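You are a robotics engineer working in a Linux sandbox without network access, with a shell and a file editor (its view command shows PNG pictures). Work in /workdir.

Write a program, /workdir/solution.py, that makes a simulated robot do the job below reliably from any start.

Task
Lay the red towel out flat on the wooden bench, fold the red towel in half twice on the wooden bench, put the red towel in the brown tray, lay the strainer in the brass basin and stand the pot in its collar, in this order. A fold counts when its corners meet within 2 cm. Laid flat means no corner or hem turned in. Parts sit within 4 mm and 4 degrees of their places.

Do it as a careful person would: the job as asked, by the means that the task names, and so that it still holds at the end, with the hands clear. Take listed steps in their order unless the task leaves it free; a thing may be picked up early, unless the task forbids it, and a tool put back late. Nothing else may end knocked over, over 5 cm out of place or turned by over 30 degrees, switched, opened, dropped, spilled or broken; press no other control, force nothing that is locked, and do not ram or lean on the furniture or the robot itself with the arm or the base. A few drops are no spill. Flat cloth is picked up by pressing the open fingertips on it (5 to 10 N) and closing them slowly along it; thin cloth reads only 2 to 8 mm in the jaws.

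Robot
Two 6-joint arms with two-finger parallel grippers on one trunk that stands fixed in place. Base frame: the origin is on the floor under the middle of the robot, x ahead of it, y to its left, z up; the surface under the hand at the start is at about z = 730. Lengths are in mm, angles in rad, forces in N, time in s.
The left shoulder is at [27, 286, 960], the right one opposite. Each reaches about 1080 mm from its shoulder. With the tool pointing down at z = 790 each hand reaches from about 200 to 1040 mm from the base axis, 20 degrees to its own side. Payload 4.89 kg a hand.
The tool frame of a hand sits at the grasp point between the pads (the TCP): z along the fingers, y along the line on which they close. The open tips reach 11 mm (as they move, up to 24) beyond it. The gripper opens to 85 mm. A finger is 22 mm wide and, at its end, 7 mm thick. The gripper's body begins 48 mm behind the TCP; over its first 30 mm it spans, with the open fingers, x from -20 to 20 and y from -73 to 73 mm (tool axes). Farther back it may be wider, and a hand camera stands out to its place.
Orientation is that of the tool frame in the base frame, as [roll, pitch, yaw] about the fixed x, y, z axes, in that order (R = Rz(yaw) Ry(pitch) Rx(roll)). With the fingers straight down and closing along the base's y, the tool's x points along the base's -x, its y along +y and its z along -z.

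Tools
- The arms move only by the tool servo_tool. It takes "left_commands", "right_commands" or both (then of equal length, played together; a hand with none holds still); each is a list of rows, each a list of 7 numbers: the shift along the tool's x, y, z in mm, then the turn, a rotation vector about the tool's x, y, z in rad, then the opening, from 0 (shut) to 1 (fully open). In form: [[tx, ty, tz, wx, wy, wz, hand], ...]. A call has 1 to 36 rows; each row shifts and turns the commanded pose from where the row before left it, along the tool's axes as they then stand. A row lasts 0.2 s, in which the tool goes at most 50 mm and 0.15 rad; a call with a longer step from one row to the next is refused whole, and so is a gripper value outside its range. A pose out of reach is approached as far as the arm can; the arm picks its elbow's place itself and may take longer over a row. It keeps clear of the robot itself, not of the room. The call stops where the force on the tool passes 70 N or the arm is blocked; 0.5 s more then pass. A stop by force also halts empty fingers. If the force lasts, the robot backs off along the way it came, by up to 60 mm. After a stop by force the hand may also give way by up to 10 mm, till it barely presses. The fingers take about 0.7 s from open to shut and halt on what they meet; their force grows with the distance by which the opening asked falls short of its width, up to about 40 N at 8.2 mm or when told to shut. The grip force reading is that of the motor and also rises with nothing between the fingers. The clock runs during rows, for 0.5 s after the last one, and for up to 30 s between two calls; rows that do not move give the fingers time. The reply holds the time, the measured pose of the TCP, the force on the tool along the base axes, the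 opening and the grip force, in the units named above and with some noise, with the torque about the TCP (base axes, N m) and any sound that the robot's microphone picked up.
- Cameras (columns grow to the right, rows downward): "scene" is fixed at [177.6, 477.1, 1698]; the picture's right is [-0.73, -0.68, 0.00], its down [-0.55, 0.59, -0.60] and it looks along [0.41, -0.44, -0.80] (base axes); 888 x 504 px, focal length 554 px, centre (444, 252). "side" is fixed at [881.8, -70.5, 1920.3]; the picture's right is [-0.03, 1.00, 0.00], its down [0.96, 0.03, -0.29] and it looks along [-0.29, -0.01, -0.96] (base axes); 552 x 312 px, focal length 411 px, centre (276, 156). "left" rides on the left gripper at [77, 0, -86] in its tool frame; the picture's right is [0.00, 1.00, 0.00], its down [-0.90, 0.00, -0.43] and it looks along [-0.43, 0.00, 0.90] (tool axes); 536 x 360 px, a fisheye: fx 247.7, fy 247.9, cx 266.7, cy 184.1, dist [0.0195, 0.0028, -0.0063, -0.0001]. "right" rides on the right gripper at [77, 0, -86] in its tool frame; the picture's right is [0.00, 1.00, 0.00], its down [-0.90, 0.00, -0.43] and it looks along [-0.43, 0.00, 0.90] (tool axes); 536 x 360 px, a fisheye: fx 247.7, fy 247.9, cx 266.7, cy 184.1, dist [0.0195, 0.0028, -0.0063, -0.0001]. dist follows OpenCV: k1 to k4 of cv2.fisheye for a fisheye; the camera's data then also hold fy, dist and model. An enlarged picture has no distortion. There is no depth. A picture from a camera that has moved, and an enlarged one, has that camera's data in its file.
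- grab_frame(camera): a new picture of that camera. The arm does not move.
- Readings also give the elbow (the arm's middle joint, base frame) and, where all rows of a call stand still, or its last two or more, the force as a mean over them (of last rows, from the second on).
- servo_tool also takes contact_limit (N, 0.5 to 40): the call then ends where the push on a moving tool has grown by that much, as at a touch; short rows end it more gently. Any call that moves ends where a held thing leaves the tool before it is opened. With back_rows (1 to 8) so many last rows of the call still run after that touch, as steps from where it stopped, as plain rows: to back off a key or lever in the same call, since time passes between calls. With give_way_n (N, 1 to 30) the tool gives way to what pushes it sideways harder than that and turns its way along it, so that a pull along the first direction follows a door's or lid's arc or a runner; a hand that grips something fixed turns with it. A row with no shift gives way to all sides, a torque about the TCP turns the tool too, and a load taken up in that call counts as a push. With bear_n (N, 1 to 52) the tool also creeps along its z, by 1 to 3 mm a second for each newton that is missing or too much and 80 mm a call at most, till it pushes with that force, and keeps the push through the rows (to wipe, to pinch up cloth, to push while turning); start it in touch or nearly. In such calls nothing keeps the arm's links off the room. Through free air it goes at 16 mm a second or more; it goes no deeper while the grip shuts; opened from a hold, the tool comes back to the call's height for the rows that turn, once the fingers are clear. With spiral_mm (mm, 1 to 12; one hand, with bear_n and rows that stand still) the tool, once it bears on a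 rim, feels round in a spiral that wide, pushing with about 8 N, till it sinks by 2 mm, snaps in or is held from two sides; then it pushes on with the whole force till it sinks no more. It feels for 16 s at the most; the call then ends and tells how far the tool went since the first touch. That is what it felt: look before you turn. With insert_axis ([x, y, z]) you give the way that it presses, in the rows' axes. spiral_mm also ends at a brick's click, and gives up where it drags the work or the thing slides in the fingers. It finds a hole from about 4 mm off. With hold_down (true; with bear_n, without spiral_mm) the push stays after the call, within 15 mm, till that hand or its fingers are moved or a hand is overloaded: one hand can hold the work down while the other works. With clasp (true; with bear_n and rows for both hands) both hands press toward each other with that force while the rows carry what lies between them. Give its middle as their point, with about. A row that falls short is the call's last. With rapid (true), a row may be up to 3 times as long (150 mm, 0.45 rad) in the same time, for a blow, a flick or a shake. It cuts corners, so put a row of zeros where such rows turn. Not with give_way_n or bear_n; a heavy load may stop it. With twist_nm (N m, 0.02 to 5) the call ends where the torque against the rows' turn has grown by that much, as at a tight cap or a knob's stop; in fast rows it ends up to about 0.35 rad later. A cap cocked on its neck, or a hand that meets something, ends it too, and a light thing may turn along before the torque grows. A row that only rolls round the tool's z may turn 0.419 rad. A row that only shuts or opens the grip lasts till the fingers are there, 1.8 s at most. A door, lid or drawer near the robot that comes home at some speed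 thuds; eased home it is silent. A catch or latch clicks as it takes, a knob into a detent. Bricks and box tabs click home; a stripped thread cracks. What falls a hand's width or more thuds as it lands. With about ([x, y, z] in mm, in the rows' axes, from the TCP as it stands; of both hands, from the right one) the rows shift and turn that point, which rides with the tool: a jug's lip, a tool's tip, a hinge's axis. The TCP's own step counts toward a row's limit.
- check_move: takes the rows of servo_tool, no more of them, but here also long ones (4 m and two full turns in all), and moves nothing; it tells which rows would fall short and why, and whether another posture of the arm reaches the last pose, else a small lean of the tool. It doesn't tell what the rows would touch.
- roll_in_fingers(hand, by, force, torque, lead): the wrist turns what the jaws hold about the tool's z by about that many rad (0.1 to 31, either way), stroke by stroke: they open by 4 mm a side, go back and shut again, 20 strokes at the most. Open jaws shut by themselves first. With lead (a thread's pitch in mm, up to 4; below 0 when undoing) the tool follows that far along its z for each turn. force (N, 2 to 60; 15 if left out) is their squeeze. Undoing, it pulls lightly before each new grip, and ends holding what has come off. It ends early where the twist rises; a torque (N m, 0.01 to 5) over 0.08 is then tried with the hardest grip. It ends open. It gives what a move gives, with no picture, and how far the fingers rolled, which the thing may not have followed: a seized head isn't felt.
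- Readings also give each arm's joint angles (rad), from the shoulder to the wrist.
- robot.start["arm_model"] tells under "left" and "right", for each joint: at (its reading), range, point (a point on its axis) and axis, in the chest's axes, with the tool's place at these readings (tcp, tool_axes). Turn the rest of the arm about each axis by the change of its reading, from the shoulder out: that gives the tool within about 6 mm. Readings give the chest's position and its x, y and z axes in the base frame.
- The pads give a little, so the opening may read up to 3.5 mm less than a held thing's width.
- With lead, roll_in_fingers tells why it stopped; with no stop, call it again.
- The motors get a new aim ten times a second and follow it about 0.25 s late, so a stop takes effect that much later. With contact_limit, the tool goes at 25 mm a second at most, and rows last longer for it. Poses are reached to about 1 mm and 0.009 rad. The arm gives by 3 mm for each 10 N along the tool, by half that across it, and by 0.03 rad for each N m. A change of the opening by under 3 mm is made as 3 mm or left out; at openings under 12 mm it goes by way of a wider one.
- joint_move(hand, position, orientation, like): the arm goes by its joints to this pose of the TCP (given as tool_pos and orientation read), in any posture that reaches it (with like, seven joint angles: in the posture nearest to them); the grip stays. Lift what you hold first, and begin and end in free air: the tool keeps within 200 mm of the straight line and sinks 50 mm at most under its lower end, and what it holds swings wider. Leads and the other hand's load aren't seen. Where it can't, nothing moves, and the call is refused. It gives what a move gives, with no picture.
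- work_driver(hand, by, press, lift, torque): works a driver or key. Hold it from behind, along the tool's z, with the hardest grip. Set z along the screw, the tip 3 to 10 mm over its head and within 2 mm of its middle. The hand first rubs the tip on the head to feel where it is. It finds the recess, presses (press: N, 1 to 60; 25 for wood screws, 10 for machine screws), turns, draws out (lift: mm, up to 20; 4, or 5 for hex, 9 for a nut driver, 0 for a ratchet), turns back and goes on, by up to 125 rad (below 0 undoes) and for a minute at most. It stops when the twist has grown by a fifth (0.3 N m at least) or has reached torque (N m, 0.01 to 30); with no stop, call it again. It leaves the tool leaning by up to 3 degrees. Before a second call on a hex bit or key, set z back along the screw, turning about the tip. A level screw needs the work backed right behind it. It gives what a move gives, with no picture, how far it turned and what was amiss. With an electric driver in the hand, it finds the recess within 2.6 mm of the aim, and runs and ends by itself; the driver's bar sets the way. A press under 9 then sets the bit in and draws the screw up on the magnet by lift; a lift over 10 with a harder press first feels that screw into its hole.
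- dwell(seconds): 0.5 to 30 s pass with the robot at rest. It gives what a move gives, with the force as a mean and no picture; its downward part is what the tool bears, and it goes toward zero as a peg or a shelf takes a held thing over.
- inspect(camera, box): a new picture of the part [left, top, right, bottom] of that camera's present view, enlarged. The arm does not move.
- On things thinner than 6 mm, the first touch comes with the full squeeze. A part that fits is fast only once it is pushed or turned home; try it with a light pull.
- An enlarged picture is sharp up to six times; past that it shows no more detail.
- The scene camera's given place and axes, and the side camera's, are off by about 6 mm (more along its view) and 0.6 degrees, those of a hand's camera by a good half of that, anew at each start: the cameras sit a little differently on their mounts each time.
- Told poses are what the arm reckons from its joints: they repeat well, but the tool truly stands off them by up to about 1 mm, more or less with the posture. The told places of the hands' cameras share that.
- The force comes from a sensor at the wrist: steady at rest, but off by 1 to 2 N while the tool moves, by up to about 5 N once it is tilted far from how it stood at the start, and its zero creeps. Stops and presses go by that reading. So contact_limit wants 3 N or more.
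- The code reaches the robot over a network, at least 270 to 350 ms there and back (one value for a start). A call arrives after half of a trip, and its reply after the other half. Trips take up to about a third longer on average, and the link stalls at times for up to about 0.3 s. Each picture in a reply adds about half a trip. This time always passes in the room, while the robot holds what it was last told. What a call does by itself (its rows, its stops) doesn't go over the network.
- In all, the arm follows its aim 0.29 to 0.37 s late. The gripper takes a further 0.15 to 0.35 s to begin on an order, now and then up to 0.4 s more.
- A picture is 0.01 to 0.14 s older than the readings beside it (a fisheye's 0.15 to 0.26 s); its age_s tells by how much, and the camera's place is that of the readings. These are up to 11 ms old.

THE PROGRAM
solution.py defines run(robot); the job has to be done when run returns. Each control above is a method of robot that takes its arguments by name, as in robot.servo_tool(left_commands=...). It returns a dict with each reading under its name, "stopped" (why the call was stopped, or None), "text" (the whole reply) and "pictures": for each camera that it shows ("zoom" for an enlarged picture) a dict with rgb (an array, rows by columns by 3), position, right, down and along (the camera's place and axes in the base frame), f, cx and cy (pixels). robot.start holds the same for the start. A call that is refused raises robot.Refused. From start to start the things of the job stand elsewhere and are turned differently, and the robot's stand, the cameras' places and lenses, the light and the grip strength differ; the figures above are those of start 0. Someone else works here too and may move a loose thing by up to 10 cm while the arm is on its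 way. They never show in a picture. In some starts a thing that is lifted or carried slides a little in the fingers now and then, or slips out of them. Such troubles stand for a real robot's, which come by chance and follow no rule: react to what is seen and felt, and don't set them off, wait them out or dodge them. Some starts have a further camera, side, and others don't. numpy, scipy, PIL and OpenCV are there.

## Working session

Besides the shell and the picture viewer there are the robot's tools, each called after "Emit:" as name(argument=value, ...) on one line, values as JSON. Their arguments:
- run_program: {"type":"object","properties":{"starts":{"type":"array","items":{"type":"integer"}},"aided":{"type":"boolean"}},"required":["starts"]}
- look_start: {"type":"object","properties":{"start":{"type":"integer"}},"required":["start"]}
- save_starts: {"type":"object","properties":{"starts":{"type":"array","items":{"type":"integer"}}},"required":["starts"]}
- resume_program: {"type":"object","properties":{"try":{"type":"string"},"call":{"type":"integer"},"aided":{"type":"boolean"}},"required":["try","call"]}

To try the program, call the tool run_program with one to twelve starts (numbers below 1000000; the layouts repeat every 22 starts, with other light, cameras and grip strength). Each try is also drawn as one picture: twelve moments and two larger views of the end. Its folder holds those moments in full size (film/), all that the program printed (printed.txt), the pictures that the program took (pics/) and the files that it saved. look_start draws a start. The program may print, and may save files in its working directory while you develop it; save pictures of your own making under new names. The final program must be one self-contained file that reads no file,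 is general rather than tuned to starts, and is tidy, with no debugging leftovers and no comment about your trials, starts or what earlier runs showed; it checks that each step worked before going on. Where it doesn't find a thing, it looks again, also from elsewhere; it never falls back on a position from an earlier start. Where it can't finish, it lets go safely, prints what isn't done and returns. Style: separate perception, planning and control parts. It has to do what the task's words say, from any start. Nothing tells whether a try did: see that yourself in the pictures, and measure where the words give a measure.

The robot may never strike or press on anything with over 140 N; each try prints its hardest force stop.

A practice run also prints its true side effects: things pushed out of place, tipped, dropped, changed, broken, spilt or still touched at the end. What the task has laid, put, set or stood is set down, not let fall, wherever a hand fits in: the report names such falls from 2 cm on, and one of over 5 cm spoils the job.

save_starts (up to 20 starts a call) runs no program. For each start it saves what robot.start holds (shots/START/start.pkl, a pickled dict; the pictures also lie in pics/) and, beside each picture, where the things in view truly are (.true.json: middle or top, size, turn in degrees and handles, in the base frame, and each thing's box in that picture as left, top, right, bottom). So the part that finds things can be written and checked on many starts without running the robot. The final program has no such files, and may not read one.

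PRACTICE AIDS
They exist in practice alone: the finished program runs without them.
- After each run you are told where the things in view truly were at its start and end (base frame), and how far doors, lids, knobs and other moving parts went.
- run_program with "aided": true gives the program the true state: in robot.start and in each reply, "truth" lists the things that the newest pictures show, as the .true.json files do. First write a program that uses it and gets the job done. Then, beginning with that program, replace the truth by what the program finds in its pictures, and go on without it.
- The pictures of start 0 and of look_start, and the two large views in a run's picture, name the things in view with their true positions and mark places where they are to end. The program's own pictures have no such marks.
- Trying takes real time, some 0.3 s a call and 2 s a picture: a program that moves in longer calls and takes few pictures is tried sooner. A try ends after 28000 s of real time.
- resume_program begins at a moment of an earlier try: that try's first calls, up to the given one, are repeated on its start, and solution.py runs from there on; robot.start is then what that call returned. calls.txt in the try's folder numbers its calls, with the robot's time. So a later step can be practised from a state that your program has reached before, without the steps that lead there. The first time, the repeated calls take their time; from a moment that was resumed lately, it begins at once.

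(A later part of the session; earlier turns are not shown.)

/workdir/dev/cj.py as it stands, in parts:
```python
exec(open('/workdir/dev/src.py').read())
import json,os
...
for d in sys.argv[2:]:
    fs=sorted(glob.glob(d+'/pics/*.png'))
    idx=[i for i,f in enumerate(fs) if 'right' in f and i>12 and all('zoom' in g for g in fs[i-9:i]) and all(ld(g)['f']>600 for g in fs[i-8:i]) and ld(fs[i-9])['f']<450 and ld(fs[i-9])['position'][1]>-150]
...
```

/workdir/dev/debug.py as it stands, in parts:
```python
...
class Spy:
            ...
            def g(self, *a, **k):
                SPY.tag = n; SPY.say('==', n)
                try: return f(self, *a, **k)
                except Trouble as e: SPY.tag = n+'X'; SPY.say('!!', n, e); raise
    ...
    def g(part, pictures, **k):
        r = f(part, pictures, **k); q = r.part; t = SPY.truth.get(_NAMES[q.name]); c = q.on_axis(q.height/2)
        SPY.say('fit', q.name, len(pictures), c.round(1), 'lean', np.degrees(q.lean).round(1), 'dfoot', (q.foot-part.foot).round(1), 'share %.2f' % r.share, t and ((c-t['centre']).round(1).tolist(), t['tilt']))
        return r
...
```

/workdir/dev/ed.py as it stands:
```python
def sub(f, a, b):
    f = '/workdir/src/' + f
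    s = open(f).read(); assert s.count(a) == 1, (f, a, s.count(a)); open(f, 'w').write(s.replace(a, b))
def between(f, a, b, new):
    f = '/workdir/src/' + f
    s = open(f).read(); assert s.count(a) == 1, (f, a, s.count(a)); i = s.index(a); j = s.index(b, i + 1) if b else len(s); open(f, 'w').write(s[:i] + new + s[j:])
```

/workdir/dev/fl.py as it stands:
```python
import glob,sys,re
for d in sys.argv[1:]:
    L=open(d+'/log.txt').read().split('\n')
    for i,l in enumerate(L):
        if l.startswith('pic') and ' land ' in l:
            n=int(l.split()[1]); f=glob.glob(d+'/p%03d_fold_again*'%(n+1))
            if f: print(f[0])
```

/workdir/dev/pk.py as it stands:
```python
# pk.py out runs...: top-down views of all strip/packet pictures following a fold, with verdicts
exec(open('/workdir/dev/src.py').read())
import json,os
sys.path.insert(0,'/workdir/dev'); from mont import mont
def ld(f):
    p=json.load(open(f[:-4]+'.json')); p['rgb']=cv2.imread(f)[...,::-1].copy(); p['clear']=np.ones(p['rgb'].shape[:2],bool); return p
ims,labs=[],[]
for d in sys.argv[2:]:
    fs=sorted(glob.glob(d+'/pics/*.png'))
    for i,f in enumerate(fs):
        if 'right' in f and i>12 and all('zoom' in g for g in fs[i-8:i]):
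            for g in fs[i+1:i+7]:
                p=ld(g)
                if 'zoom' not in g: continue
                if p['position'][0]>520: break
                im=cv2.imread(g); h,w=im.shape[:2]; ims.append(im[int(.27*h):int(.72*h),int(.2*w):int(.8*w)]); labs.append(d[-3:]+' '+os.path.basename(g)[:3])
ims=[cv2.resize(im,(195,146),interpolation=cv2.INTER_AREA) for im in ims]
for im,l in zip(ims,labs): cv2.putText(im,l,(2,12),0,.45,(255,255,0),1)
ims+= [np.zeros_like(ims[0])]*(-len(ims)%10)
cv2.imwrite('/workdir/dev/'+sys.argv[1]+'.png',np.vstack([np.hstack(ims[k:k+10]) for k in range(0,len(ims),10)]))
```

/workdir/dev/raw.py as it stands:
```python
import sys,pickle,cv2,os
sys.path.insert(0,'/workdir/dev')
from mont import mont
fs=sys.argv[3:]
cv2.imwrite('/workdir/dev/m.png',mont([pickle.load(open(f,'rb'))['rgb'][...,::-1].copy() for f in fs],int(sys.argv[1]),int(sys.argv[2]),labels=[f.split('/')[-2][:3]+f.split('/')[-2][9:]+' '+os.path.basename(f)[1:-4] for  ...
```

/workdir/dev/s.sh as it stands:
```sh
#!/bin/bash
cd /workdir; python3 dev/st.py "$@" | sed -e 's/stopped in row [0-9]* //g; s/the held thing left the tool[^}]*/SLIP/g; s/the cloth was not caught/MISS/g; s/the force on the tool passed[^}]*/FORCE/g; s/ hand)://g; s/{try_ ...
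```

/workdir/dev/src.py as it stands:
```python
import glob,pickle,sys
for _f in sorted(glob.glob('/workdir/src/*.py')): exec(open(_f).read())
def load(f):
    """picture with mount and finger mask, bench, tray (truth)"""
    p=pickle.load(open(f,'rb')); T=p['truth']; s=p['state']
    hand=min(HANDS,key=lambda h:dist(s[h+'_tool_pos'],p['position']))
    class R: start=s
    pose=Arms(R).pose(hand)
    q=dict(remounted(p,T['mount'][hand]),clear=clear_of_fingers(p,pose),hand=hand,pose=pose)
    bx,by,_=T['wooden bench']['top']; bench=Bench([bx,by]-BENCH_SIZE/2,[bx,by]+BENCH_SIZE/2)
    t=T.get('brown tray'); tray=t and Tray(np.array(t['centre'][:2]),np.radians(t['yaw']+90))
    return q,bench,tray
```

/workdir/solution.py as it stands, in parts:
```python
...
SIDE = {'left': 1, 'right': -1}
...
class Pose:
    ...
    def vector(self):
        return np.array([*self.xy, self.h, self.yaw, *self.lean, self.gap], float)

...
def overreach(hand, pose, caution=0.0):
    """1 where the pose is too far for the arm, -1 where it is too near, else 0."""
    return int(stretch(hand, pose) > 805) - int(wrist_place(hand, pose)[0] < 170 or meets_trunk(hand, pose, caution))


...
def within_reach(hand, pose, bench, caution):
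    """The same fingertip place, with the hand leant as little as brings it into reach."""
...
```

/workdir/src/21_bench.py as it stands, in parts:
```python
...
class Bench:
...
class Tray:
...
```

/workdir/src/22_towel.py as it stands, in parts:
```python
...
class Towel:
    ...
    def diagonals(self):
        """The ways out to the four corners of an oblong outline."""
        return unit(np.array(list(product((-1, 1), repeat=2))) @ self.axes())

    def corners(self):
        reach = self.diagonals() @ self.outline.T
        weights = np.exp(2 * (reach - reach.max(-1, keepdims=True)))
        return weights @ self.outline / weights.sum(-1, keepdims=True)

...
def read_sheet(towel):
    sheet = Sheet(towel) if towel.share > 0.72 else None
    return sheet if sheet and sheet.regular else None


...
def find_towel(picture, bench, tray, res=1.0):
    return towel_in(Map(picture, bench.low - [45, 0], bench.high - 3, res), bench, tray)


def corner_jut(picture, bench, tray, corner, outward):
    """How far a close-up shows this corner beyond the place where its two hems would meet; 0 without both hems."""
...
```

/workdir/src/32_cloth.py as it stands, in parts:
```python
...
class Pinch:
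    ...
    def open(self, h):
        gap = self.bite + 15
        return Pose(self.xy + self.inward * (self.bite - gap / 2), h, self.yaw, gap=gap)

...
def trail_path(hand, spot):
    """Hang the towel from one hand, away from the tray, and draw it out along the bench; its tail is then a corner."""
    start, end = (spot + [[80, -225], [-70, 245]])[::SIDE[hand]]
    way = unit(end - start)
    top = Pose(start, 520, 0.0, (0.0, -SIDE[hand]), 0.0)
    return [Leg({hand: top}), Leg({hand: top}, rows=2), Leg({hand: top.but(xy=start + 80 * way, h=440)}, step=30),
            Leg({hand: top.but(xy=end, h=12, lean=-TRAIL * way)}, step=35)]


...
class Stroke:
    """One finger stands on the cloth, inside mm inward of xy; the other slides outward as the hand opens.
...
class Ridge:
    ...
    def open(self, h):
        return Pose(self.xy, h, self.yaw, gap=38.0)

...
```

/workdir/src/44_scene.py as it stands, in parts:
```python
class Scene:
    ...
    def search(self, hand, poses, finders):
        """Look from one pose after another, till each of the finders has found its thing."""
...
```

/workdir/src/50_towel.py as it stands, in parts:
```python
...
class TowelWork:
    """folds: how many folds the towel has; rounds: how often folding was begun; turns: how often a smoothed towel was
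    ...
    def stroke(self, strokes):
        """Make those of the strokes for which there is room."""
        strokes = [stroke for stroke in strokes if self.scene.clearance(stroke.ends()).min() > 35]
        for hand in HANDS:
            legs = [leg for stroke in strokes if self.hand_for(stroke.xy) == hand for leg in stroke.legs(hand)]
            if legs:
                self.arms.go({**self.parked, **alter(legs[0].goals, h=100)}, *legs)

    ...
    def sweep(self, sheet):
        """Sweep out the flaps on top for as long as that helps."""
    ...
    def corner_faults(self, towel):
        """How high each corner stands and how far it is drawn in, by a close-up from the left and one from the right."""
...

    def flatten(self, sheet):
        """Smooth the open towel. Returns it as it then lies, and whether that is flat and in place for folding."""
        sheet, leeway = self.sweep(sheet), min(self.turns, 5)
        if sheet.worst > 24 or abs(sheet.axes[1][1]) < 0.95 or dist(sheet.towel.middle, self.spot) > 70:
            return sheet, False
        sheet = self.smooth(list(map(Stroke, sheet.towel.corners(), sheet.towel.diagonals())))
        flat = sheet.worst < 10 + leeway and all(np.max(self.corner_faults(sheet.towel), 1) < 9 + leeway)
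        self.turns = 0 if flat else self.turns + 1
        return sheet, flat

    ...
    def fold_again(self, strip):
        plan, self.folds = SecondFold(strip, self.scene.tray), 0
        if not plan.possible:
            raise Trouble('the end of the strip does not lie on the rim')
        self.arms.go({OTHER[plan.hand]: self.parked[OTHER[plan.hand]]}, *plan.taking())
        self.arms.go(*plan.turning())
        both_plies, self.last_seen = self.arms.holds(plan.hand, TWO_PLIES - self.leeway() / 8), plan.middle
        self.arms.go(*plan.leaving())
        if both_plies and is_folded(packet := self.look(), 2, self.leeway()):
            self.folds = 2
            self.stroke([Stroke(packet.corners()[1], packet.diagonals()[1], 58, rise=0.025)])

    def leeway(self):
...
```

Emit:
resume_program(try="129_start301", call=87, aided=true)

```text
start 301: the program ran to its end; ended at 1163 s after 277 calls; force stops 0; side effects: none; picture: runs/130_start301/film.png
truly, at the start (base frame, mm): red towel middle [558.0, 185.0, 751.0], its own corners [[650.0, 109.0, 731.0], [524.0, 192.0, 731.0], [489.0, 122.0, 731.0], [639.0, 245.0, 731.0]], 21% lying open; wooden bench top [678.0, -270.0, 730.0], turned 90.0 degrees; towel tray top [400.0, -504.0, 735.0], turned -87.0 degrees; brass basin middle [630.0, -437.0, 755.0], turned -90.0 degrees; brass strainer middle [658.0, -650.0, 744.0], turned -84.0 degrees; brass water pot middle [814.0, -541.0, 782.0], turned -27.0 degrees; reed mat middle [678.0, -521.0, 732.0], turned -90.0 degrees; brown tray middle [400.0, -504.0, 741.0], turned -87.0 degrees
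truly, at the end (base frame, mm): red towel middle [397.0, -498.0, 739.0], its own corners [[325.0, -400.0, 738.0], [328.0, -396.0, 747.0], [329.0, -402.0, 754.0], [326.0, -400.0, 736.0]], 25% lying open; wooden bench top [678.0, -270.0, 730.0], turned 90.0 degrees; towel tray top [399.0, -504.0, 735.0], turned -88.0 degrees; brass basin middle [630.0, -437.0, 755.0], turned -90.0 degrees; brass strainer middle [629.0, -437.0, 776.0], turned -84.0 degrees; brass water pot middle [629.0, -436.0, 818.0], turned -28.0 degrees; brown tray middle [399.0, -504.0, 741.0], turned -88.0 degrees; reed mat middle [678.0, -521.0, 732.0], turned -90.0 degrees
```

```bash
cd /workdir; cp solution_129.py solution.py; W=1800 dev/s.sh runs/130_start301; grep -B3 -A9 "is_folded (2, .*True" runs/130_start301/log.txt | cut -c1-330 | head -70; python3 dev/raw.py 6 320 $(python3 dev/fl.py runs/130_start301)
```

```text
130_start301 ttSSkc
  t=526 flat z [1,1,8,10] h [1,-1,8,6] in [3,-2,1,0] f1 R [4,8,0] L [6,2,12] True,[154,419],0.509,0.009 
   f2 x[4,7,0,2] y[9,16,0,5] z[15,12,7,7] P17 D18 True,[153,216],0.272,0.009 k
   f2 x[3,6,0,2] y[11,17,0,5] z[12,10,6,6] P18 D18 True,[153,216],0.272,0.017  STOW {stow MISS} R
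   f2 x[2,4,0,1] y[13,18,0,5] z[11,9,6,6] P18 D19 True,[153,214],0.266,0.019 tttttSSkc
  t=889 flat z [1,8,9,1] h [0,5,8,0] in [3,-1,-1,1] f1 R [-4,9,9] L [0,1,1] True,[153,415],0.507,0.002 
   f2 x[2,5,0,-1] y[3,3,0,0] z[14,20,2,3] P7 D19 True,[152,215],0.265,0.0 k
   f2 x[0,2,0,-1] y[5,4,0,1] z[11,18,1,2] P5 D18 True,[151,214],0.264,0.005  STOW
   f2 x[2,3,0,-1] y[4,-2,0,0] z[17,24,6,8] P6 D18 True,[154,213],0.266,0.0  B B end t=1163
  [473] t=587.3 r [297.4, 93.5, 81.5] F[-1.5, 1.3, 1.0] g20.1 
  [476] t=592.2 l [418.5, -89.6, 405.8] F[0.3, 0.0, -0.1] g85.2 r [549.9, -676.2, 291.1] F[-0.7, -0.4, -0.4] g85.2 
pic 26 fold_again [[294, 34, 742], [287, 18, 737], [289, 23, 737], [291, 27, 745]] 0.26 751.0
-- is_folded (2, np.True_, array([153., 216.]), np.float64(0.272), np.float64(0.009))
== stroke
  [488] t=600.4 l [306.4, 17.2, 60.6] F[0.3, 0.1, -0.5] g76.3 r [550.0, -675.8, 291.0] F[-0.4, -0.6, -0.9] g85.2 
  [489] t=603.2 l [418.9, -89.3, 405.9] F[0.4, 0.2, -0.5] g85.2 r [548.9, -675.3, 291.2] F[-0.6, -1.0, -0.5] g85.2 
pic 27 stroke [[290, 37, 740], [284, 20, 736], [286, 25, 736], [287, 31, 742]] 0.27 750.0
-- is_folded (2, np.True_, array([153., 216.]), np.float64(0.272), np.float64(0.017))
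== stow
== find_tray
  [492] t=606.6 r [475.3, -506.6, 305.8] F[0.0, -1.3, 0.2] g85.2 
pic 28 find_tray [[290, 37, 740], [284, 20, 736], [286, 25, 736], [287, 31, 742]] 0.27 750.0
  [499] t=614.1 l [521.2, 511.1, 261.9] F[0.0, 0.2, -0.2] g85.2 r [342.9, -171.4, 131.4] F[-0.3, -1.4, -0.5] g48.5 
  [503] t=616.4 r [344.3, -170.3, 24.1] F[-1.5, -1.1, 4.4] g48.8 
  [518] t=620.5 r [344.6, -147.0, 31.5] F[-0.6, -1.6, 0.2] g4.4 
  [549] t=628.7 l [378.2, -203.5, 24.3] F[-0.9, 0.8, 4.0] g0.0 r [387.1, -363.6, 68.0] F[1.6, -2.3, -1.1] g4.1 
  [571] t=637.6 l [378.1, -208.1, 24.0] F[-0.8, -1.9, 3.4] g0.0 r [388.5, -386.8, 47.5] F[1.6, -2.4, -0.7] g30.4 
--
  [581] t=644.7 l [375.4, -162.5, 138.0] F[-0.6, -0.6, 0.2] g24.0 r [391.9, -450.1, 89.8] F[1.7, -2.1, -1.1] g24.0 
  [582] t=647.6 l [418.0, -89.3, 405.9] F[-0.1, 0.3, -0.1] g85.2 r [549.0, -677.1, 290.6] F[-0.5, -1.0, -0.7] g85.2 
pic 29 recover [[313, -173, 739], [309, -191, 736], [310, -186, 736], [311, -178, 741]] 0.24 773.0
-- is_folded (2, np.True_, array([153., 214.]), np.float64(0.266), np.float64(0.019))
  [585] t=650.2 l [419.1, -90.2, 405.8] F[0.2, 0.5, 0.4] g85.2 r [549.3, -675.9, 291.1] F[-0.7, -1.1, -0.5] g85.2 
pic 30 recover [[313, -173, 739], [309, -191, 736], [310, -186, 736], [311, -178, 741]] 0.24 773.0
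-- read_sheet (np.float64(0.27), None)
== trail
  [589] t=655.6 l [522.6, 510.2, 260.4] F[0.0, -0.2, 0.3] g85.2 r [317.7, -187.8, 129.8] F[-0.3, -1.2, -0.5] g57.1 
  [592] t=657.8 r [319.3, -187.5, 22.4] F[0.1, -1.9, 6.8] g58.5 
  [606] t=662.2 r [340.0, -206.5, 30.3] F[0.1, -0.8, 0.2] g4.1 
  [640] t=670.4 r [620.3, -75.9, 172.5] F[1.0, -1.8, -0.3] g3.6 
  [650] t=672.6 r [664.1, -204.0, 31.7] F[0.6, -2.0, 0.2] g4.1 
--
  [1194] t=956.1 r [298.4, 94.7, 81.3] F[-1.6, 1.3, 0.9] g20.1 
  [1197] t=961.9 l [415.0, -87.3, 406.7] F[0.3, 0.8, 0.4] g85.2 r [549.8, -675.2, 289.4] F[-0.2, -0.6, -0.8] g85.2 
pic 49 fold_again [[285, 23, 733], [288, 26, 744], [291, 26, 750], [286, 23, 732]] 0.26 750.0
-- is_folded (2, np.True_, array([152., 215.]), np.float64(0.265), np.float64(0.0))
== stroke
  [1215] t=971.2 l [303.3, 13.9, 60.3] F[0.0, 0.3, 0.0] g76.0 r [548.8, -676.8, 291.4] F[-0.3, -0.6, -0.4] g85.2 
  [1216] t=974.0 l [417.3, -89.2, 405.4] F[0.1, 0.4, 0.2] g84.0 r [548.7, -676.9, 290.4] F[-0.7, -0.9, -0.2] g85.2 
pic 50 stroke [[283, 26, 732], [284, 30, 741], [286, 29, 748], [284, 25, 731]] 0.26 750.0
-- is_folded (2, np.True_, array([151., 214.]), np.float64(0.264), np.float64(0.005))
== stow
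== find_tray
  [1220] t=977.6 r [475.9, -504.7, 305.9] F[-0.6, -0.5, -0.1] g85.2 
pic 51 find_tray [[283, 26, 732], [284, 30, 741], [286, 29, 748], [284, 25, 731]] 0.26 750.0
  [1226] t=984.5 l [519.6, 510.6, 261.6] F[0.1, 0.7, 0.5] g84.0 r [341.9, -174.0, 131.8] F[-0.4, -1.2, -0.6] g47.9 
  [1229] t=986.7 r [341.9, -173.5, 23.7] F[-1.6, -0.4, 5.8] g48.8 
  [1244] t=990.8 r [343.1, -150.4, 31.2] F[-0.5, -0.9, -0.5] g3.2 
  [1271] t=999.0 l [377.5, -202.1, 24.4] F[-0.5, 1.4, 4.8] g0.0 r [386.3, -363.1, 69.5] F[2.7, -1.9, -1.1] g3.2 
  [1295] t=1007.9 l [377.9, -207.1, 24.7] F[-0.5, -1.4, 4.0] g0.0 r [387.9, -386.3, 48.5] F[2.0, -1.7, -0.9] g30.4 
--
pic 52 find_tray [[325, -400, 738], [328, -396, 747], [329, -402, 754], [326, -400, 736]] 0.25 754.0
  [1343] t=1028.3 l [520.4, 510.2, 261.4] F[0.3, 0.4, 0.6] g85.2 r [464.9, -504.2, 404.9] F[-0.4, -0.7, -0.2] g85.2 
pic 53 find_tray [[325, -400, 738], [328, -396, 747], [329, -402, 754], [326, -400, 736]] 0.25 754.0
-- is_folded (2, np.True_, array([154., 213.]), np.float64(0.266), np.float64(0.0))
== try_to_stack
== find_parts
  [1347] t=1032.2 r [716.3, -526.4, 305.3] F[-0.9, -0.4, -0.3] g85.2 
pic 54 find_parts [[325, -400, 738], [328, -396, 747], [329, -402, 754], [326, -400, 736]] 0.25 754.0
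== calibrate
  [1351] t=1037.7 r [697.7, -555.0, 162.5] F[-1.2, 0.2, 0.2] g85.2 
pic 55 calibrate [[325, -400, 738], [328, -396, 747], [329, -402, 754], [326, -400, 736]] 0.25 754.0
  [1354] t=1042.2 r [558.9, -608.2, 161.6] F[0.3, -0.5, -1.3] g85.2 
pic 56 calibrate [[325, -400, 738], [328, -396, 747], [329, -402, 754], [326, -400, 736]] 0.25 754.0Traceback (most recent call last):
  File "/workdir/dev/raw.py", line 5, in <module>
    cv2.imwrite('/workdir/dev/m.png',mont([pickle.load(open(f,'rb'))['rgb'][...,::-1].copy() for f in fs],int(sys.argv[1]),int(sys.argv[2]),labels=[f.split('/')[-2][:3]+f.split('/')[-2][9:]+' '+os.path.basename(f)[1:-4] for f in fs]))
                                     ~~~~^^^^^^^^^^^^^^^^^^^^^^^^^^^^^^^^^^^^^^^^^^^^^^^^^^^^^^^^^^^^^^^^^^^^^^^^^^^^^^^^^^^^^^^^^^^^^^^^^^^^^^^^^^^^^^^^^^^^^^^^^^^^^^^^^^^^^^^^^^^^^^^^^^^^^^^^^^^^^^^^^^^^^^^^^^^^^^^^^^^^^^^^^^^^^^^^
  File "/workdir/dev/mont.py", line 6, in mont
    h=h or int(w*ims[0].shape[0]/ims[0].shape[1]); out=[]
                 ~~~^^^
IndexError: list index out of range
```

```bash
cd /workdir; cat > dev/cb.py <<'E'
exec(open('/workdir/dev/src.py').read())
import json,os
from multiprocessing import Pool
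def js(f): return json.load(open(f[:-4]+'.json'))
def ld(f):
    p={k:np.array(v) if isinstance(v,list) else v for k,v in js(f).items()}; p['rgb']=cv2.imread(f)[...,::-1].copy(); p['clear']=np.ones(p['rgb'].shape[:2],bool); return p
tray=Tray(np.array([400.,-900]),0.)
bench=Bench(np.array([300.,-400]),np.array([900.,480]))
def one(a):
    d,fs=a; out=[]
    try:
        t=find_towel(ld(fs[0]),bench,tray); s=read_sheet(t)
        J=[[corner_jut(ld(fs[1+4*a+k]),bench,tray,c,o) for k,(c,o) in enumerate(zip(t.corners(),t.diagonals()))] for a in (0,1)]
        H=np.diff(J,axis=0)[0]/t.diagonals()[:,1]*420/360; D=-np.mean(J,0)
        return f"{d[-3:]} {fs[0][-12:-9]} {'ACC' if 'right' in fs[9] else '   '} worst {s.worst:.1f} h {H.round(1)} in {D.round(1)}"
    except Exception as e: return repr(e)
jobs=[]
for d in sys.argv[1:]:
    fs=sorted(glob.glob(d+'/pics/*.png')); F=[js(f) for f in fs]
    jobs+=[(d,fs[i-9:i+1]) for i in range(13,len(fs)) if all('zoom' in g for g in fs[i-9:i]) and all(g['f']>600 for g in F[i-8:i]) and F[i-9]['f']<450 and F[i-9]['position'][1]>-150]
with Pool(2) as p: print('\n'.join(p.map(one,jobs)))
E
time OMP_NUM_THREADS=1 timeout 100 python3 dev/cb.py runs/129_*
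```

```text
300 124     worst 0.0 h [ 0.1  1.9  6.6 12.9] in [ 4.6  1.2 -4.2  1. ]
300 152     worst 0.0 h [ 0.5 -0.4 15.6  2.2] in [0.4 4.  3.5 0. ]
300 180     worst 0.0 h [ 0.3 -0.4  5.3 14.1] in [ 3.6 -0.1 -3.   2. ]
300 208     worst 0.0 h [ 2.6 -0.6 16.4  0.6] in [1.6 3.4 2.6 1.9]
300 235     worst 0.0 h [-0.1  0.2  4.7 15.1] in [ 3.2  2.8 -2.9  1. ]
300 262 ACC worst 0.0 h [ 1.1  0.4 13.2  0.7] in [0.2 3.  6.5 1. ]
301 085 ACC worst 0.0 h [0.4 5.7 6.3 0.1] in [1.2 5.5 1.3 2.8]
301 175 ACC worst 0.0 h [1.8 2.7 4.2 4.1] in [ 3.   6.2  0.6 -4.3]
301 272 ACC worst 0.0 h [ 2.9  6.7  2.6 -1.4] in [0.  5.  0.7 4.5]
301 470 ACC worst 14.3 h [-8.1  0.2 -2.   5.9] in [ 3.6  1.7 -2.3 11.7]
302 100     worst 0.0 h [-1.5 16.2  9.6 -0.5] in [ 1.5  4.9  1.7 -3. ]
302 129 ACC worst 0.0 h [ 0.6  1.2  1.8 -0.8] in [ 3.   0.1 -1.3  1.1]
303 089 ACC worst 0.0 h [0.  0.5 3.6 3.3] in [ 0.5 -0.5  1.6 -3.4]
303 195     worst 0.0 h [-0.7 18.5  2.5  0.1] in [ 1.   3.4  2.5 -0.9]
303 222 ACC worst 0.0 h [1.  3.3 6.8 0.1] in [ 4.2 -1.5 -1.6  0.7]
304 117     worst 0.0 h [ 0.4 -6.1  5.2 10. ] in [ 2.7  3.  -3.  -2.3]
304 214 ACC worst 0.0 h [ 4.1  5.8 -3.4  0.6] in [ 0.9 -0.9  1.8  1. ]
305 119 ACC worst 0.0 h [ 1.9  0.9  6.  -0.8] in [ 0.6  2.2  0.9 -2. ]
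305 213 ACC worst 0.0 h [0.5 0.  0.4 7.2] in [ 3.6  4.   2.4 -2. ]
306 105     worst 0.0 h [ 2.   5.2 11.6  0.9] in [ 1.1  2.  -1.8 -0.7]
306 135 ACC worst 0.0 h [ 0.5  0.4 -0.5  5.8] in [ 1.8  2.3  2.  -0. ]
307 074     worst 0.0 h [-0.5 -2.2  8.9  7.9] in [ 2.3  1.6  1.3 -5.4]
307 104 ACC worst 0.0 h [ 2.8 -0.9  7.7  6.1] in [ 3.7  1.5 -3.1 -0.4]
308 166     worst 0.0 h [ 5.9  4.3 13.9 -0.2] in [-0.9  2.6  0.1 -1.7]
308 193 ACC worst 0.0 h [0.9 0.8 0.7 2.2] in [ 3.9  1.  -0.5  5.2]
309 085 ACC worst 0.0 h [ 0.6 -2.9  5.4 -0. ] in [0.9 3.2 2.  0.1]
309 236 ACC worst 0.0 h [ 1.6  1.8 -1.3  4.5] in [ 2.2 -2.2  1.8  0.4]
309 314 ACC worst 0.0 h [ 0.7 -2.2  7.  -1.2] in [ 2.5  4.6  0.  -1.8]
309 380 ACC worst 0.0 h [ 0.8  5.2 -0.9  5.2] in [ 3.2 -0.4 -0.6  7. ]
310 084     worst 0.0 h [ 0.9  6.3 14.6 -0.2] in [ 0.3 -0.7  0.5 -3.5]
310 114 ACC worst 0.0 h [0.2 1.5 2.  6.6] in [ 3.2  0.1  0.2 -0.9]
311 077     worst 8.2 h [-2.4  4.1 12.1  1.4] in [ 1.5 -1.7 -8.1  0.6]
311 107     worst 0.0 h [ 0.6  1.2 13.4  0.4] in [ 2.7  1.4 -1.2 -1.7]
311 136 ACC worst 0.0 h [-2.8  1.1  2.4  1.6] in [ 4.9 -0.8 -2.3  0.5]
real	0m49.629s
user	1m25.711s
sys	0m1.575s
```

```bash
cd /workdir; W=3000 dev/s.sh runs/119_* runs/12[127]_* 2>/dev/null | grep -A1 "f2 .*True.* k *$" | grep -o "z\[[^]]*\] P[0-9]* D[0-9]* [A-Za-z]*,[^ ]*\( k\)\?" | paste - - | head -50
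```

```text
(no output)
```

```bash
cd /workdir; cat > /tmp/q.py <<'E'
import glob,re,ast,numpy as np
from scipy.spatial.distance import pdist
for f in sorted(glob.glob('runs/1[123]?_start*/log.txt')):
    L=open(f).read().split('\n')
    for i,l in enumerate(L[:-8]):
        if 'is_folded (2, np.True_' in l and L[i+1]=='== stroke':
            g=lambda s:np.array(ast.literal_eval(re.search(r'\[\[.*\]\]',s).group(0)))
            try:
                a=g(L[i-1]); j=next(j for j in range(i+2,i+9) if L[j].startswith('pic')); b=g(L[j])
            except Exception: continue
            print(f[5:17],'P%.0f D%.0f -> P%.0f D%.0f'%(pdist(a[:,:2]).max(),pdist(a).max(),pdist(b[:,:2]).max(),pdist(b).max()),'shift %.0f'%np.linalg.norm(np.median(b-a,0)),re.findall(r'float64\(([\d.]+)\)',l)[-1],'True' in L[j+1])
E
python3 /tmp/q.py
```

```text
122_start254 P10 D13 -> P12 D13 shift 2 0.015 True
122_start256 P9 D16 -> P6 D9 shift 12 0.023 True
122_start257 P18 D24 -> P16 D21 shift 8 0.018 False
122_start258 P7 D13 -> P7 D13 shift 4 0.0 True
122_start260 P13 D17 -> P17 D19 shift 3 0.011 True
122_start263 P12 D13 -> P11 D12 shift 3 0.001 True
122_start265 P7 D19 -> P4 D15 shift 4 0.009 True
122_start274 P34 D36 -> P32 D32 shift 5 0.007 True
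125_start274 P30 D32 -> P34 D35 shift 5 0.006 True
127_start255 P13 D19 -> P10 D15 shift 6 0.038 True
127_start258 P20 D32 -> P53 D53 shift 23 0.027 False
127_start274 P14 D19 -> P8 D14 shift 9 0.024 True
127_start281 P9 D12 -> P9 D12 shift 5 0.005 True
127_start282 P9 D20 -> P7 D17 shift 2 0.003 True
130_start301 P17 D18 -> P18 D18 shift 5 0.009 True
130_start301 P7 D19 -> P5 D18 shift 4 0.0 True
```

```bash
cd /workdir; cp -r src src_bak11; cat > /tmp/e.py <<'E'
exec(open('/workdir/dev/ed.py').read())
sub('32_cloth.py', '''    """Hang the towel from one hand, away from the tray, and draw it out along the bench; its tail is then a corner."""
    start, end = (spot + [[80, -225], [-70, 245]])[::SIDE[hand]]
''', '''    """Hang the towel from one hand, away from the tray and the bench's edges, and draw it out along the bench;
    its tail is then a corner."""
    start, end = spot + {'left': [[80, -225], [-70, 245]], 'right': [[-20, 90], [80, -225]]}[hand]
''')
sub('50_towel.py', '''        sheet, leeway = self.sweep(sheet), min(self.turns, 5)
''', '''        sheet = self.sweep(sheet)
''')
sub('50_towel.py', '''        flat = sheet.worst < 10 + leeway and all(np.max(self.corner_faults(sheet.towel), 1) < 9 + leeway)
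''', '''        flat = self.is_flat(sheet)
''')
sub('50_towel.py', '''    def flatten(self, sheet):''', '''    def is_flat(self, sheet):
        """Whether nothing is turned in. A corner that springs up again after each smoothing may stand a little."""
        leeway = min(self.turns, 8)
        if sheet.worst > 10 + leeway / 4:
            return False
        heights, drawn_in = self.corner_faults(sheet.towel)
        return heights.max() < 9 + leeway and drawn_in.max() < 6.3 + leeway / 4

    def flatten(self, sheet):''')
sub('50_towel.py', '''            self.stroke([Stroke(packet.corners()[1], packet.diagonals()[1], 58, rise=0.025)])
''', '''            self.smooth_corners(packet)

    def smooth_corners(self, packet):
        """Stroke the four corners together. This can undo the fold, so it is left out after two folds were undone."""
        if self.rounds <= 2:
            self.stroke([Stroke(packet.corners()[1], packet.diagonals()[1], 58, rise=0.025)])
''')
E
python3 /tmp/e.py; diff -r src src_bak11; cat src/*.py > solution.py; python3 - <<'E'
import solution as S, numpy as np, types
for h in S.HANDS:
    for spot in ([580.,-20],[580.,40],[648.,180]):
        print(h,[(l.goals[h].vector()[:3].round().tolist(), S.overreach(h,l.goals[h]), S.overreach(h,S.within_reach(h,l.goals[h],None,0))) for l in S.trail_path(h,np.array(spot))[1:]])
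w=S.TowelWork.__new__(S.TowelWork); w.turns=0; w.rounds=1
w.corner_faults=lambda t:(np.array([1,2,3,5.]),np.array([1,2,3,7.])); sh=types.SimpleNamespace(worst=0.,towel=None); print(w.is_flat(sh))
w.corner_faults=lambda t:(np.array([1,2,3,5.]),np.array([1,2,3,5.])); print(w.is_flat(sh))
w.stroke=print; w.smooth_corners(types.SimpleNamespace(corners=lambda:np.zeros((4,2)),diagonals=lambda:np.ones((4,2))))
E
grep -c "SPY\|pickle" solution.py
```

```text
diff -r src/32_cloth.py src_bak11/32_cloth.py
92,94c92,93
<     """Hang the towel from one hand, away from the tray and the bench's edges, and draw it out along the bench;
<     its tail is then a corner."""
<     start, end = spot + {'left': [[80, -225], [-70, 245]], 'right': [[-20, 90], [80, -225]]}[hand]
---
>     """Hang the towel from one hand, away from the tray, and draw it out along the bench; its tail is then a corner."""
>     start, end = (spot + [[80, -225], [-70, 245]])[::SIDE[hand]]
diff -r src/50_towel.py src_bak11/50_towel.py
149,156d148
<     def is_flat(self, sheet):
<         """Whether nothing is turned in. A corner that springs up again after each smoothing may stand a little."""
<         leeway = min(self.turns, 8)
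<         if sheet.worst > 10 + leeway / 4:
<             return False
<         heights, drawn_in = self.corner_faults(sheet.towel)
<         return heights.max() < 9 + leeway and drawn_in.max() < 6.3 + leeway / 4
< 
159c151
<         sheet = self.sweep(sheet)
---
>         sheet, leeway = self.sweep(sheet), min(self.turns, 5)
163c155
<         flat = self.is_flat(sheet)
---
>         flat = sheet.worst < 10 + leeway and all(np.max(self.corner_faults(sheet.towel), 1) < 9 + leeway)
185,189d176
<             self.smooth_corners(packet)
< 
<     def smooth_corners(self, packet):
<         """Stroke the four corners together. This can undo the fold, so it is left out after two folds were undone."""
<         if self.rounds <= 2:
left [([660.0, -245.0, 520.0], 0, 0), ([636.0, -169.0, 440.0], 0, 0), ([510.0, 225.0, 12.0], 0, 0)]
left [([660.0, -185.0, 520.0], 0, 0), ([636.0, -109.0, 440.0], 0, 0), ([510.0, 285.0, 12.0], 0, 0)]
left [([728.0, -45.0, 520.0], 0, 0), ([704.0, 31.0, 440.0], 0, 0), ([578.0, 425.0, 12.0], 0, 0)]
right [([560.0, 70.0, 520.0], 0, 0), ([584.0, -6.0, 440.0], 0, 0), ([660.0, -245.0, 12.0], 0, 0)]
right [([560.0, 130.0, 520.0], 0, 0), ([584.0, 54.0, 440.0], 0, 0), ([660.0, -185.0, 12.0], 0, 0)]
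right [([628.0, 270.0, 520.0], 0, 0), ([652.0, 194.0, 440.0], 0, 0), ([728.0, -45.0, 12.0], 0, 0)]
False
True
[Stroke(xy=array([0., 0.]), outward=array([1., 1.]), inside=58, rise=0.025)]
0
```

Emit:
run_program(starts=[312,313,314,315,316,317,318,319,320,321], aided=false)

```text
start 312: the program ran to its end; ended at 654 s after 221 calls; force stops 0; side effects: none; picture: runs/131_start312/film.png
truly, at the start (base frame, mm): red towel middle [759.0, 406.0, 752.0], its own corners [[857.0, 356.0, 731.0], [729.0, 414.0, 731.0], [708.0, 335.0, 731.0], [822.0, 490.0, 731.0]], 21% lying open; wooden bench top [828.0, -20.0, 730.0], turned 90.0 degrees; towel tray top [549.0, -268.0, 735.0], turned -92.0 degrees; brass basin middle [783.0, -236.0, 755.0], turned -86.0 degrees; brass strainer middle [791.0, -408.0, 744.0], turned -86.0 degrees; brass water pot middle [932.0, -419.0, 783.0], turned -165.0 degrees; brown tray middle [549.0, -268.0, 741.0], turned -92.0 degrees; reed mat middle [836.0, -317.0, 732.0], turned -86.0 degrees
truly, at the end (base frame, mm): red towel middle [550.0, -260.0, 739.0], its own corners [[489.0, -157.0, 749.0], [490.0, -152.0, 736.0], [491.0, -153.0, 743.0], [490.0, -156.0, 744.0]], 26% lying open; wooden bench top [828.0, -20.0, 730.0], turned 90.0 degrees; towel tray top [549.0, -268.0, 735.0], turned -92.0 degrees; brass basin middle [783.0, -236.0, 755.0], turned -86.0 degrees; brass strainer middle [783.0, -237.0, 776.0], turned -87.0 degrees; brass water pot middle [782.0, -235.0, 818.0], turned -166.0 degrees; brown tray middle [549.0, -268.0, 741.0], turned -92.0 degrees; reed mat middle [836.0, -317.0, 732.0], turned -86.0 degrees

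start 313: the program ran to its end; ended at 3048 s after 950 calls; force stops 2, the hardest at 74 N; side effects: none; picture: runs/131_start313/film.png
truly, at the start (base frame, mm): red towel middle [515.0, 289.0, 749.0], its own corners [[575.0, 185.0, 731.0], [491.0, 306.0, 733.0], [421.0, 237.0, 731.0], [623.0, 323.0, 731.0]], 22% lying open; wooden bench top [628.0, -170.0, 730.0], turned 90.0 degrees; towel tray top [355.0, -435.0, 735.0], turned -87.0 degrees; brass basin middle [585.0, -349.0, 755.0], turned -90.0 degrees; brass strainer middle [646.0, -577.0, 744.0], turned 117.0 degrees; brass water pot middle [743.0, -405.0, 783.0], turned 146.0 degrees; reed mat middle [634.0, -433.0, 732.0], turned -90.0 degrees; brown tray middle [355.0, -435.0, 741.0], turned -87.0 degrees
truly, at the end (base frame, mm): red towel middle [352.0, -429.0, 739.0], its own corners [[285.0, -336.0, 752.0], [286.0, -330.0, 745.0], [286.0, -329.0, 747.0], [287.0, -334.0, 752.0]], 25% lying open; wooden bench top [628.0, -170.0, 730.0], turned 90.0 degrees; towel tray top [355.0, -435.0, 735.0], turned -87.0 degrees; brass basin middle [585.0, -349.0, 755.0], turned -90.0 degrees; brass strainer middle [585.0, -350.0, 776.0], turned 117.0 degrees; brass water pot middle [595.0, -815.0, 769.0], turned -74.0 degrees; reed mat middle [634.0, -433.0, 732.0], turned -90.0 degrees
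Stopped: not in sight: the pot. Not done: standing the pot in its collar.

start 314: the program ran to its end; ended at 866 s after 277 calls; force stops 0; side effects: none; picture: runs/131_start314/film.png
truly, at the start (base frame, mm): red towel middle [550.0, 152.0, 754.0], its own corners [[662.0, 118.0, 731.0], [517.0, 151.0, 731.0], [504.0, 60.0, 731.0], [590.0, 235.0, 731.0]], 21% lying open; wooden bench top [678.0, -270.0, 730.0], turned 90.0 degrees; towel tray top [420.0, -506.0, 735.0], turned -89.0 degrees; brass basin middle [657.0, -364.0, 755.0], turned 4.0 degrees; brass strainer middle [648.0, -606.0, 744.0], turned -87.0 degrees; brass water pot middle [810.0, -588.0, 783.0], turned -93.0 degrees; brown tray middle [420.0, -506.0, 741.0], turned -89.0 degrees; reed mat middle [694.0, -516.0, 732.0], turned -87.0 degrees
truly, at the end (base frame, mm): red towel middle [418.0, -501.0, 738.0], its own corners [[350.0, -400.0, 738.0], [348.0, -402.0, 739.0], [345.0, -404.0, 748.0], [348.0, -401.0, 737.0]], 27% lying open; wooden bench top [678.0, -270.0, 730.0], turned 90.0 degrees; towel tray top [420.0, -506.0, 735.0], turned -89.0 degrees; brass basin middle [657.0, -364.0, 755.0], turned 4.0 degrees; brass strainer middle [658.0, -364.0, 776.0], turned -86.0 degrees; brass water pot middle [658.0, -363.0, 818.0], turned -93.0 degrees; brown tray middle [420.0, -506.0, 741.0], turned -89.0 degrees; reed mat middle [694.0, -516.0, 732.0], turned -87.0 degrees

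start 315: the program ran to its end; ended at 553 s after 179 calls; force stops 0; side effects: none; picture: runs/131_start315/film.png
truly, at the start (base frame, mm): red towel middle [537.0, 93.0, 750.0], its own corners [[608.0, -2.0, 731.0], [509.0, 106.0, 731.0], [470.0, 49.0, 731.0], [627.0, 148.0, 731.0]], 23% lying open; wooden bench top [628.0, -370.0, 730.0], turned 90.0 degrees; towel tray top [343.0, -623.0, 735.0], turned -91.0 degrees; brass basin middle [590.0, -547.0, 755.0], turned -86.0 degrees; brass strainer middle [601.0, -719.0, 744.0], turned -86.0 degrees; brass water pot middle [723.0, -694.0, 783.0], turned -177.0 degrees; brown tray middle [343.0, -623.0, 741.0], turned -91.0 degrees; reed mat middle [645.0, -627.0, 732.0], turned -86.0 degrees
truly, at the end (base frame, mm): red towel middle [344.0, -614.0, 739.0], its own corners [[283.0, -506.0, 736.0], [288.0, -514.0, 755.0], [285.0, -508.0, 743.0], [285.0, -509.0, 738.0]], 26% lying open; wooden bench top [628.0, -370.0, 730.0], turned 90.0 degrees; towel tray top [343.0, -623.0, 735.0], turned -91.0 degrees; brass basin middle [590.0, -547.0, 755.0], turned -86.0 degrees; brass strainer middle [590.0, -546.0, 776.0], turned -87.0 degrees; brass water pot middle [589.0, -547.0, 818.0], turned -177.0 degrees; brown tray middle [343.0, -623.0, 741.0], turned -91.0 degrees; reed mat middle [645.0, -627.0, 732.0], turned -86.0 degrees

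start 316: the program ran to its end; ended at 678 s after 222 calls; force stops 0; side effects: none; picture: runs/131_start316/film.png
truly, at the start (base frame, mm): red towel middle [627.0, 179.0, 750.0], its own corners [[725.0, 111.0, 731.0], [591.0, 185.0, 731.0], [567.0, 113.0, 731.0], [698.0, 251.0, 731.0]], 22% lying open; wooden bench top [678.0, -270.0, 730.0], turned 90.0 degrees; towel tray top [401.0, -517.0, 735.0], turned -91.0 degrees; brass basin middle [622.0, -408.0, 755.0], turned -179.0 degrees; brass strainer middle [714.0, -660.0, 744.0], turned -8.0 degrees; brass water pot middle [821.0, -514.0, 781.0], turned 123.0 degrees; brown tray middle [401.0, -517.0, 741.0], turned -91.0 degrees; reed mat middle [678.0, -535.0, 732.0], turned -90.0 degrees
truly, at the end (base frame, mm): red towel middle [394.0, -516.0, 739.0], its own corners [[320.0, -425.0, 747.0], [326.0, -417.0, 739.0], [326.0, -414.0, 742.0], [325.0, -419.0, 748.0]], 26% lying open; wooden bench top [678.0, -270.0, 730.0], turned 90.0 degrees; towel tray top [401.0, -517.0, 735.0], turned -91.0 degrees; brass basin middle [622.0, -408.0, 755.0], turned -179.0 degrees; brass strainer middle [621.0, -408.0, 776.0], turned -8.0 degrees; brass water pot middle [621.0, -407.0, 818.0], turned 123.0 degrees; brown tray middle [401.0, -517.0, 741.0], turned -91.0 degrees; reed mat middle [678.0, -535.0, 732.0], turned -90.0 degrees

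start 317: the program ran to its end; ended at 1226 s after 409 calls; force stops 0; side effects: none; picture: runs/131_start317/film.png
truly, at the start (base frame, mm): red towel middle [589.0, 153.0, 752.0], its own corners [[663.0, 59.0, 731.0], [564.0, 172.0, 733.0], [507.0, 108.0, 731.0], [685.0, 178.0, 731.0]], 20% lying open; wooden bench top [728.0, -270.0, 730.0], turned 90.0 degrees; towel tray top [451.0, -518.0, 735.0], turned -92.0 degrees; brass basin middle [705.0, -394.0, 755.0], turned -30.0 degrees; brass strainer middle [690.0, -613.0, 744.0], turned -91.0 degrees; brass water pot middle [826.0, -633.0, 783.0], turned -2.0 degrees; brown tray middle [451.0, -518.0, 741.0], turned -92.0 degrees
truly, at the end (base frame, mm): red towel middle [448.0, -520.0, 739.0], its own corners [[382.0, -418.0, 736.0], [386.0, -424.0, 752.0], [378.0, -415.0, 744.0], [384.0, -422.0, 738.0]], 25% lying open; wooden bench top [728.0, -270.0, 730.0], turned 90.0 degrees; towel tray top [451.0, -519.0, 735.0], turned -92.0 degrees; brass basin middle [705.0, -394.0, 755.0], turned -30.0 degrees; brass strainer middle [707.0, -393.0, 776.0], turned -87.0 degrees; brass water pot middle [706.0, -391.0, 818.0], turned -6.0 degrees; brown tray middle [451.0, -519.0, 741.0], turned -92.0 degrees; reed mat middle [728.0, -535.0, 732.0], turned -90.0 degrees

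start 318: the program ran to its end; ended at 686 s after 222 calls; force stops 0; side effects: none; picture: runs/131_start318/film.png
truly, at the start (base frame, mm): red towel middle [560.0, 224.0, 750.0], its own corners [[678.0, 197.0, 731.0], [531.0, 227.0, 731.0], [512.0, 123.0, 731.0], [642.0, 304.0, 731.0]], 23% lying open; wooden bench top [678.0, -170.0, 730.0], turned 90.0 degrees; towel tray top [404.0, -455.0, 735.0], turned -88.0 degrees; brass basin middle [641.0, -263.0, 754.0], turned -62.0 degrees; brass strainer middle [698.0, -571.0, 744.0], turned 106.0 degrees; brass water pot middle [798.0, -407.0, 783.0], turned 74.0 degrees; reed mat middle [678.0, -435.0, 732.0], turned -90.0 degrees; brown tray middle [404.0, -455.0, 741.0], turned -88.0 degrees
truly, at the end (base frame, mm): red towel middle [406.0, -439.0, 739.0], its own corners [[340.0, -335.0, 748.0], [340.0, -336.0, 739.0], [342.0, -336.0, 740.0], [342.0, -337.0, 746.0]], 26% lying open; wooden bench top [678.0, -170.0, 730.0], turned 90.0 degrees; towel tray top [404.0, -455.0, 735.0], turned -88.0 degrees; brass basin middle [641.0, -263.0, 754.0], turned -62.0 degrees; brass strainer middle [640.0, -261.0, 776.0], turned 106.0 degrees; brass water pot middle [640.0, -258.0, 817.0], turned 74.0 degrees; reed mat middle [678.0, -435.0, 732.0], turned -90.0 degrees; brown tray middle [404.0, -455.0, 741.0], turned -88.0 degrees

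start 319: the program ran to its end; ended at 710 s after 240 calls; force stops 0; side effects: none; picture: runs/131_start319/film.png
truly, at the start (base frame, mm): red towel middle [530.0, 144.0, 754.0], its own corners [[632.0, 108.0, 731.0], [500.0, 148.0, 732.0], [485.0, 63.0, 731.0], [608.0, 206.0, 731.0]], 19% lying open; wooden bench top [678.0, -320.0, 730.0], turned 90.0 degrees; towel tray top [418.0, -618.0, 735.0], turned -90.0 degrees; brass basin middle [637.0, -505.0, 755.0], turned -93.0 degrees; brass strainer middle [643.0, -744.0, 744.0], turned 63.0 degrees; brass water pot middle [758.0, -595.0, 783.0], turned -93.0 degrees; brown tray middle [418.0, -618.0, 741.0], turned -90.0 degrees; reed mat middle [681.0, -591.0, 732.0], turned -93.0 degrees
truly, at the end (base frame, mm): red towel middle [413.0, -615.0, 738.0], its own corners [[339.0, -521.0, 750.0], [342.0, -517.0, 739.0], [342.0, -516.0, 741.0], [341.0, -518.0, 748.0]], 25% lying open; wooden bench top [678.0, -320.0, 730.0], turned 90.0 degrees; towel tray top [418.0, -618.0, 735.0], turned -90.0 degrees; brass basin middle [637.0, -505.0, 755.0], turned -93.0 degrees; brass strainer middle [636.0, -505.0, 776.0], turned 63.0 degrees; brass water pot middle [636.0, -505.0, 818.0], turned -92.0 degrees; brown tray middle [418.0, -618.0, 741.0], turned -90.0 degrees; reed mat middle [681.0, -591.0, 732.0], turned -93.0 degrees

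start 320: the program ran to its end; ended at 1158 s after 375 calls; force stops 0; side effects: none; picture: runs/131_start320/film.png
truly, at the start (base frame, mm): red towel middle [595.0, 97.0, 753.0], its own corners [[707.0, 60.0, 731.0], [573.0, 106.0, 731.0], [571.0, 34.0, 734.0], [670.0, 168.0, 731.0]], 23% lying open; wooden bench top [728.0, -320.0, 730.0], turned 90.0 degrees; towel tray top [456.0, -517.0, 735.0], turned -93.0 degrees; brass basin middle [679.0, -539.0, 755.0], turned -89.0 degrees; brass strainer middle [680.0, -711.0, 744.0], turned -89.0 degrees; brass water pot middle [834.0, -720.0, 783.0], turned 57.0 degrees; camera rig leaflet middle [467.0, -1244.0, 1213.0], turned -90.0 degrees
truly, at the end (base frame, mm): red towel middle [451.0, -519.0, 738.0], its own corners [[387.0, -413.0, 743.0], [389.0, -413.0, 744.0], [387.0, -418.0, 745.0], [387.0, -415.0, 741.0]], 26% lying open; wooden bench top [728.0, -320.0, 730.0], turned 90.0 degrees; towel tray top [456.0, -518.0, 735.0], turned -93.0 degrees; brass basin middle [679.0, -539.0, 755.0], turned -89.0 degrees; brass strainer middle [678.0, -539.0, 776.0], turned -89.0 degrees; brass water pot middle [677.0, -540.0, 818.0], turned 57.0 degrees; brown tray middle [456.0, -518.0, 741.0], turned -93.0 degrees; reed mat middle [728.0, -622.0, 732.0], turned -89.0 degrees

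start 321: the program ran to its end; ended at 490 s after 166 calls; force stops 0; side effects: none; picture: runs/131_start321/film.png
truly, at the start (base frame, mm): red towel middle [591.0, 122.0, 752.0], its own corners [[687.0, 56.0, 731.0], [561.0, 131.0, 731.0], [531.0, 48.0, 731.0], [661.0, 192.0, 731.0]], 20% lying open; wooden bench top [678.0, -320.0, 730.0], turned 90.0 degrees; towel tray top [399.0, -509.0, 735.0], turned -89.0 degrees; brass basin middle [655.0, -453.0, 755.0], turned -140.0 degrees; brass strainer middle [634.0, -756.0, 744.0], turned 177.0 degrees; brass water pot middle [774.0, -618.0, 783.0], turned 0.0 degrees; brown tray middle [399.0, -509.0, 741.0], turned -89.0 degrees; reed mat middle [678.0, -585.0, 732.0], turned -90.0 degrees
truly, at the end (base frame, mm): red towel middle [393.0, -501.0, 738.0], its own corners [[321.0, -406.0, 746.0], [321.0, -402.0, 739.0], [323.0, -401.0, 740.0], [324.0, -403.0, 746.0]], 27% lying open; wooden bench top [678.0, -320.0, 730.0], turned 90.0 degrees; towel tray top [399.0, -509.0, 735.0], turned -89.0 degrees; brass basin middle [655.0, -453.0, 755.0], turned -140.0 degrees; brass strainer middle [655.0, -453.0, 776.0], turned 177.0 degrees; brass water pot middle [653.0, -452.0, 818.0], turned 0.0 degrees; brown tray middle [399.0, -509.0, 741.0], turned -89.0 degrees; reed mat middle [678.0, -585.0, 732.0], turned -90.0 degrees
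```

```bash
cd /workdir; cp solution.py solution_131.py; python3 dev/cj.py m runs/131_*; python3 dev/pk.py m2 runs/131_*; ls runs/131_start313/pics | grep png | sort -n | tail -50 | tr '\n' ' '
```

```text
312 150_zoom.png worst 0.0 h [-2.2  0.2  4.2  5.3] in [ 3.4  2.2 -2.7 -0.3]
313 864_zoom.png worst 0.0 h [-0.   5.7  6.   1.3] in [ 5.2 -0.4  0.8  6.1]
314 216_zoom.png worst 0.0 h [ 5.9 -5.4  4.1 -7.7] in [ 1.5  3.6 -3.5  3.7]
315 103_zoom.png worst 0.0 h [-0.9  5.4  7.6  5.1] in [ 5.   1.9  2.  -3.1]
316 148_zoom.png worst 0.0 h [ 0.1  1.2  3.6 -2.6] in [ 3.2  0.9 -1.9  5.4]
317 323_zoom.png worst 0.0 h [5.8 8.5 1.8 5.6] in [-0.2  1.4 -0.5 -6. ]
318 153_zoom.png worst 0.0 h [-2.7  1.4 -0.2  1.1] in [ 4.1  0.7 -0.8  4.5]
319 170_zoom.png worst 0.0 h [ 0.3 -0.7  3.6 10.5] in [ 3.2  1.3 -3.1 -0.7]
320 310_zoom.png worst 0.0 h [ 4.8  3.6  0.2 10.7] in [ 0.9 -2.2  1.3  1.1]
321 087_zoom.png worst 0.0 h [-0.2  1.7  0.1  5.8] in [ 4.9  3.6  1.6 -0.4]
876_right.png 885_zoom.png 892_zoom.png 894_zoom.png 896_right.png 906_right.png 908_zoom.png 910_right.png 912_zoom.png 914_zoom.png 916_right.png 919_zoom.png 921_zoom.png 924_zoom.png 926_zoom.png 928_right.png 932_right.png 934_right.png 940_zoom.png 942_zoom.png 944_right.png 946_zoom.png 948_zoom.png 950_zoom.png 952_zoom.png 954_right.png 962_right.png 964_right.png 966_right.png 968_right.png 972_right.png 974_right.png 976_right.png 978_right.png 982_right.png 984_right.png 986_right.png 988_right.png 992_right.png 994_right.png 996_right.png 999_right.png 1003_right.png 1005_right.png 1007_right.png 1009_right.png 1013_right.png 1015_right.png 1017_right.png 1019_right.png 
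```

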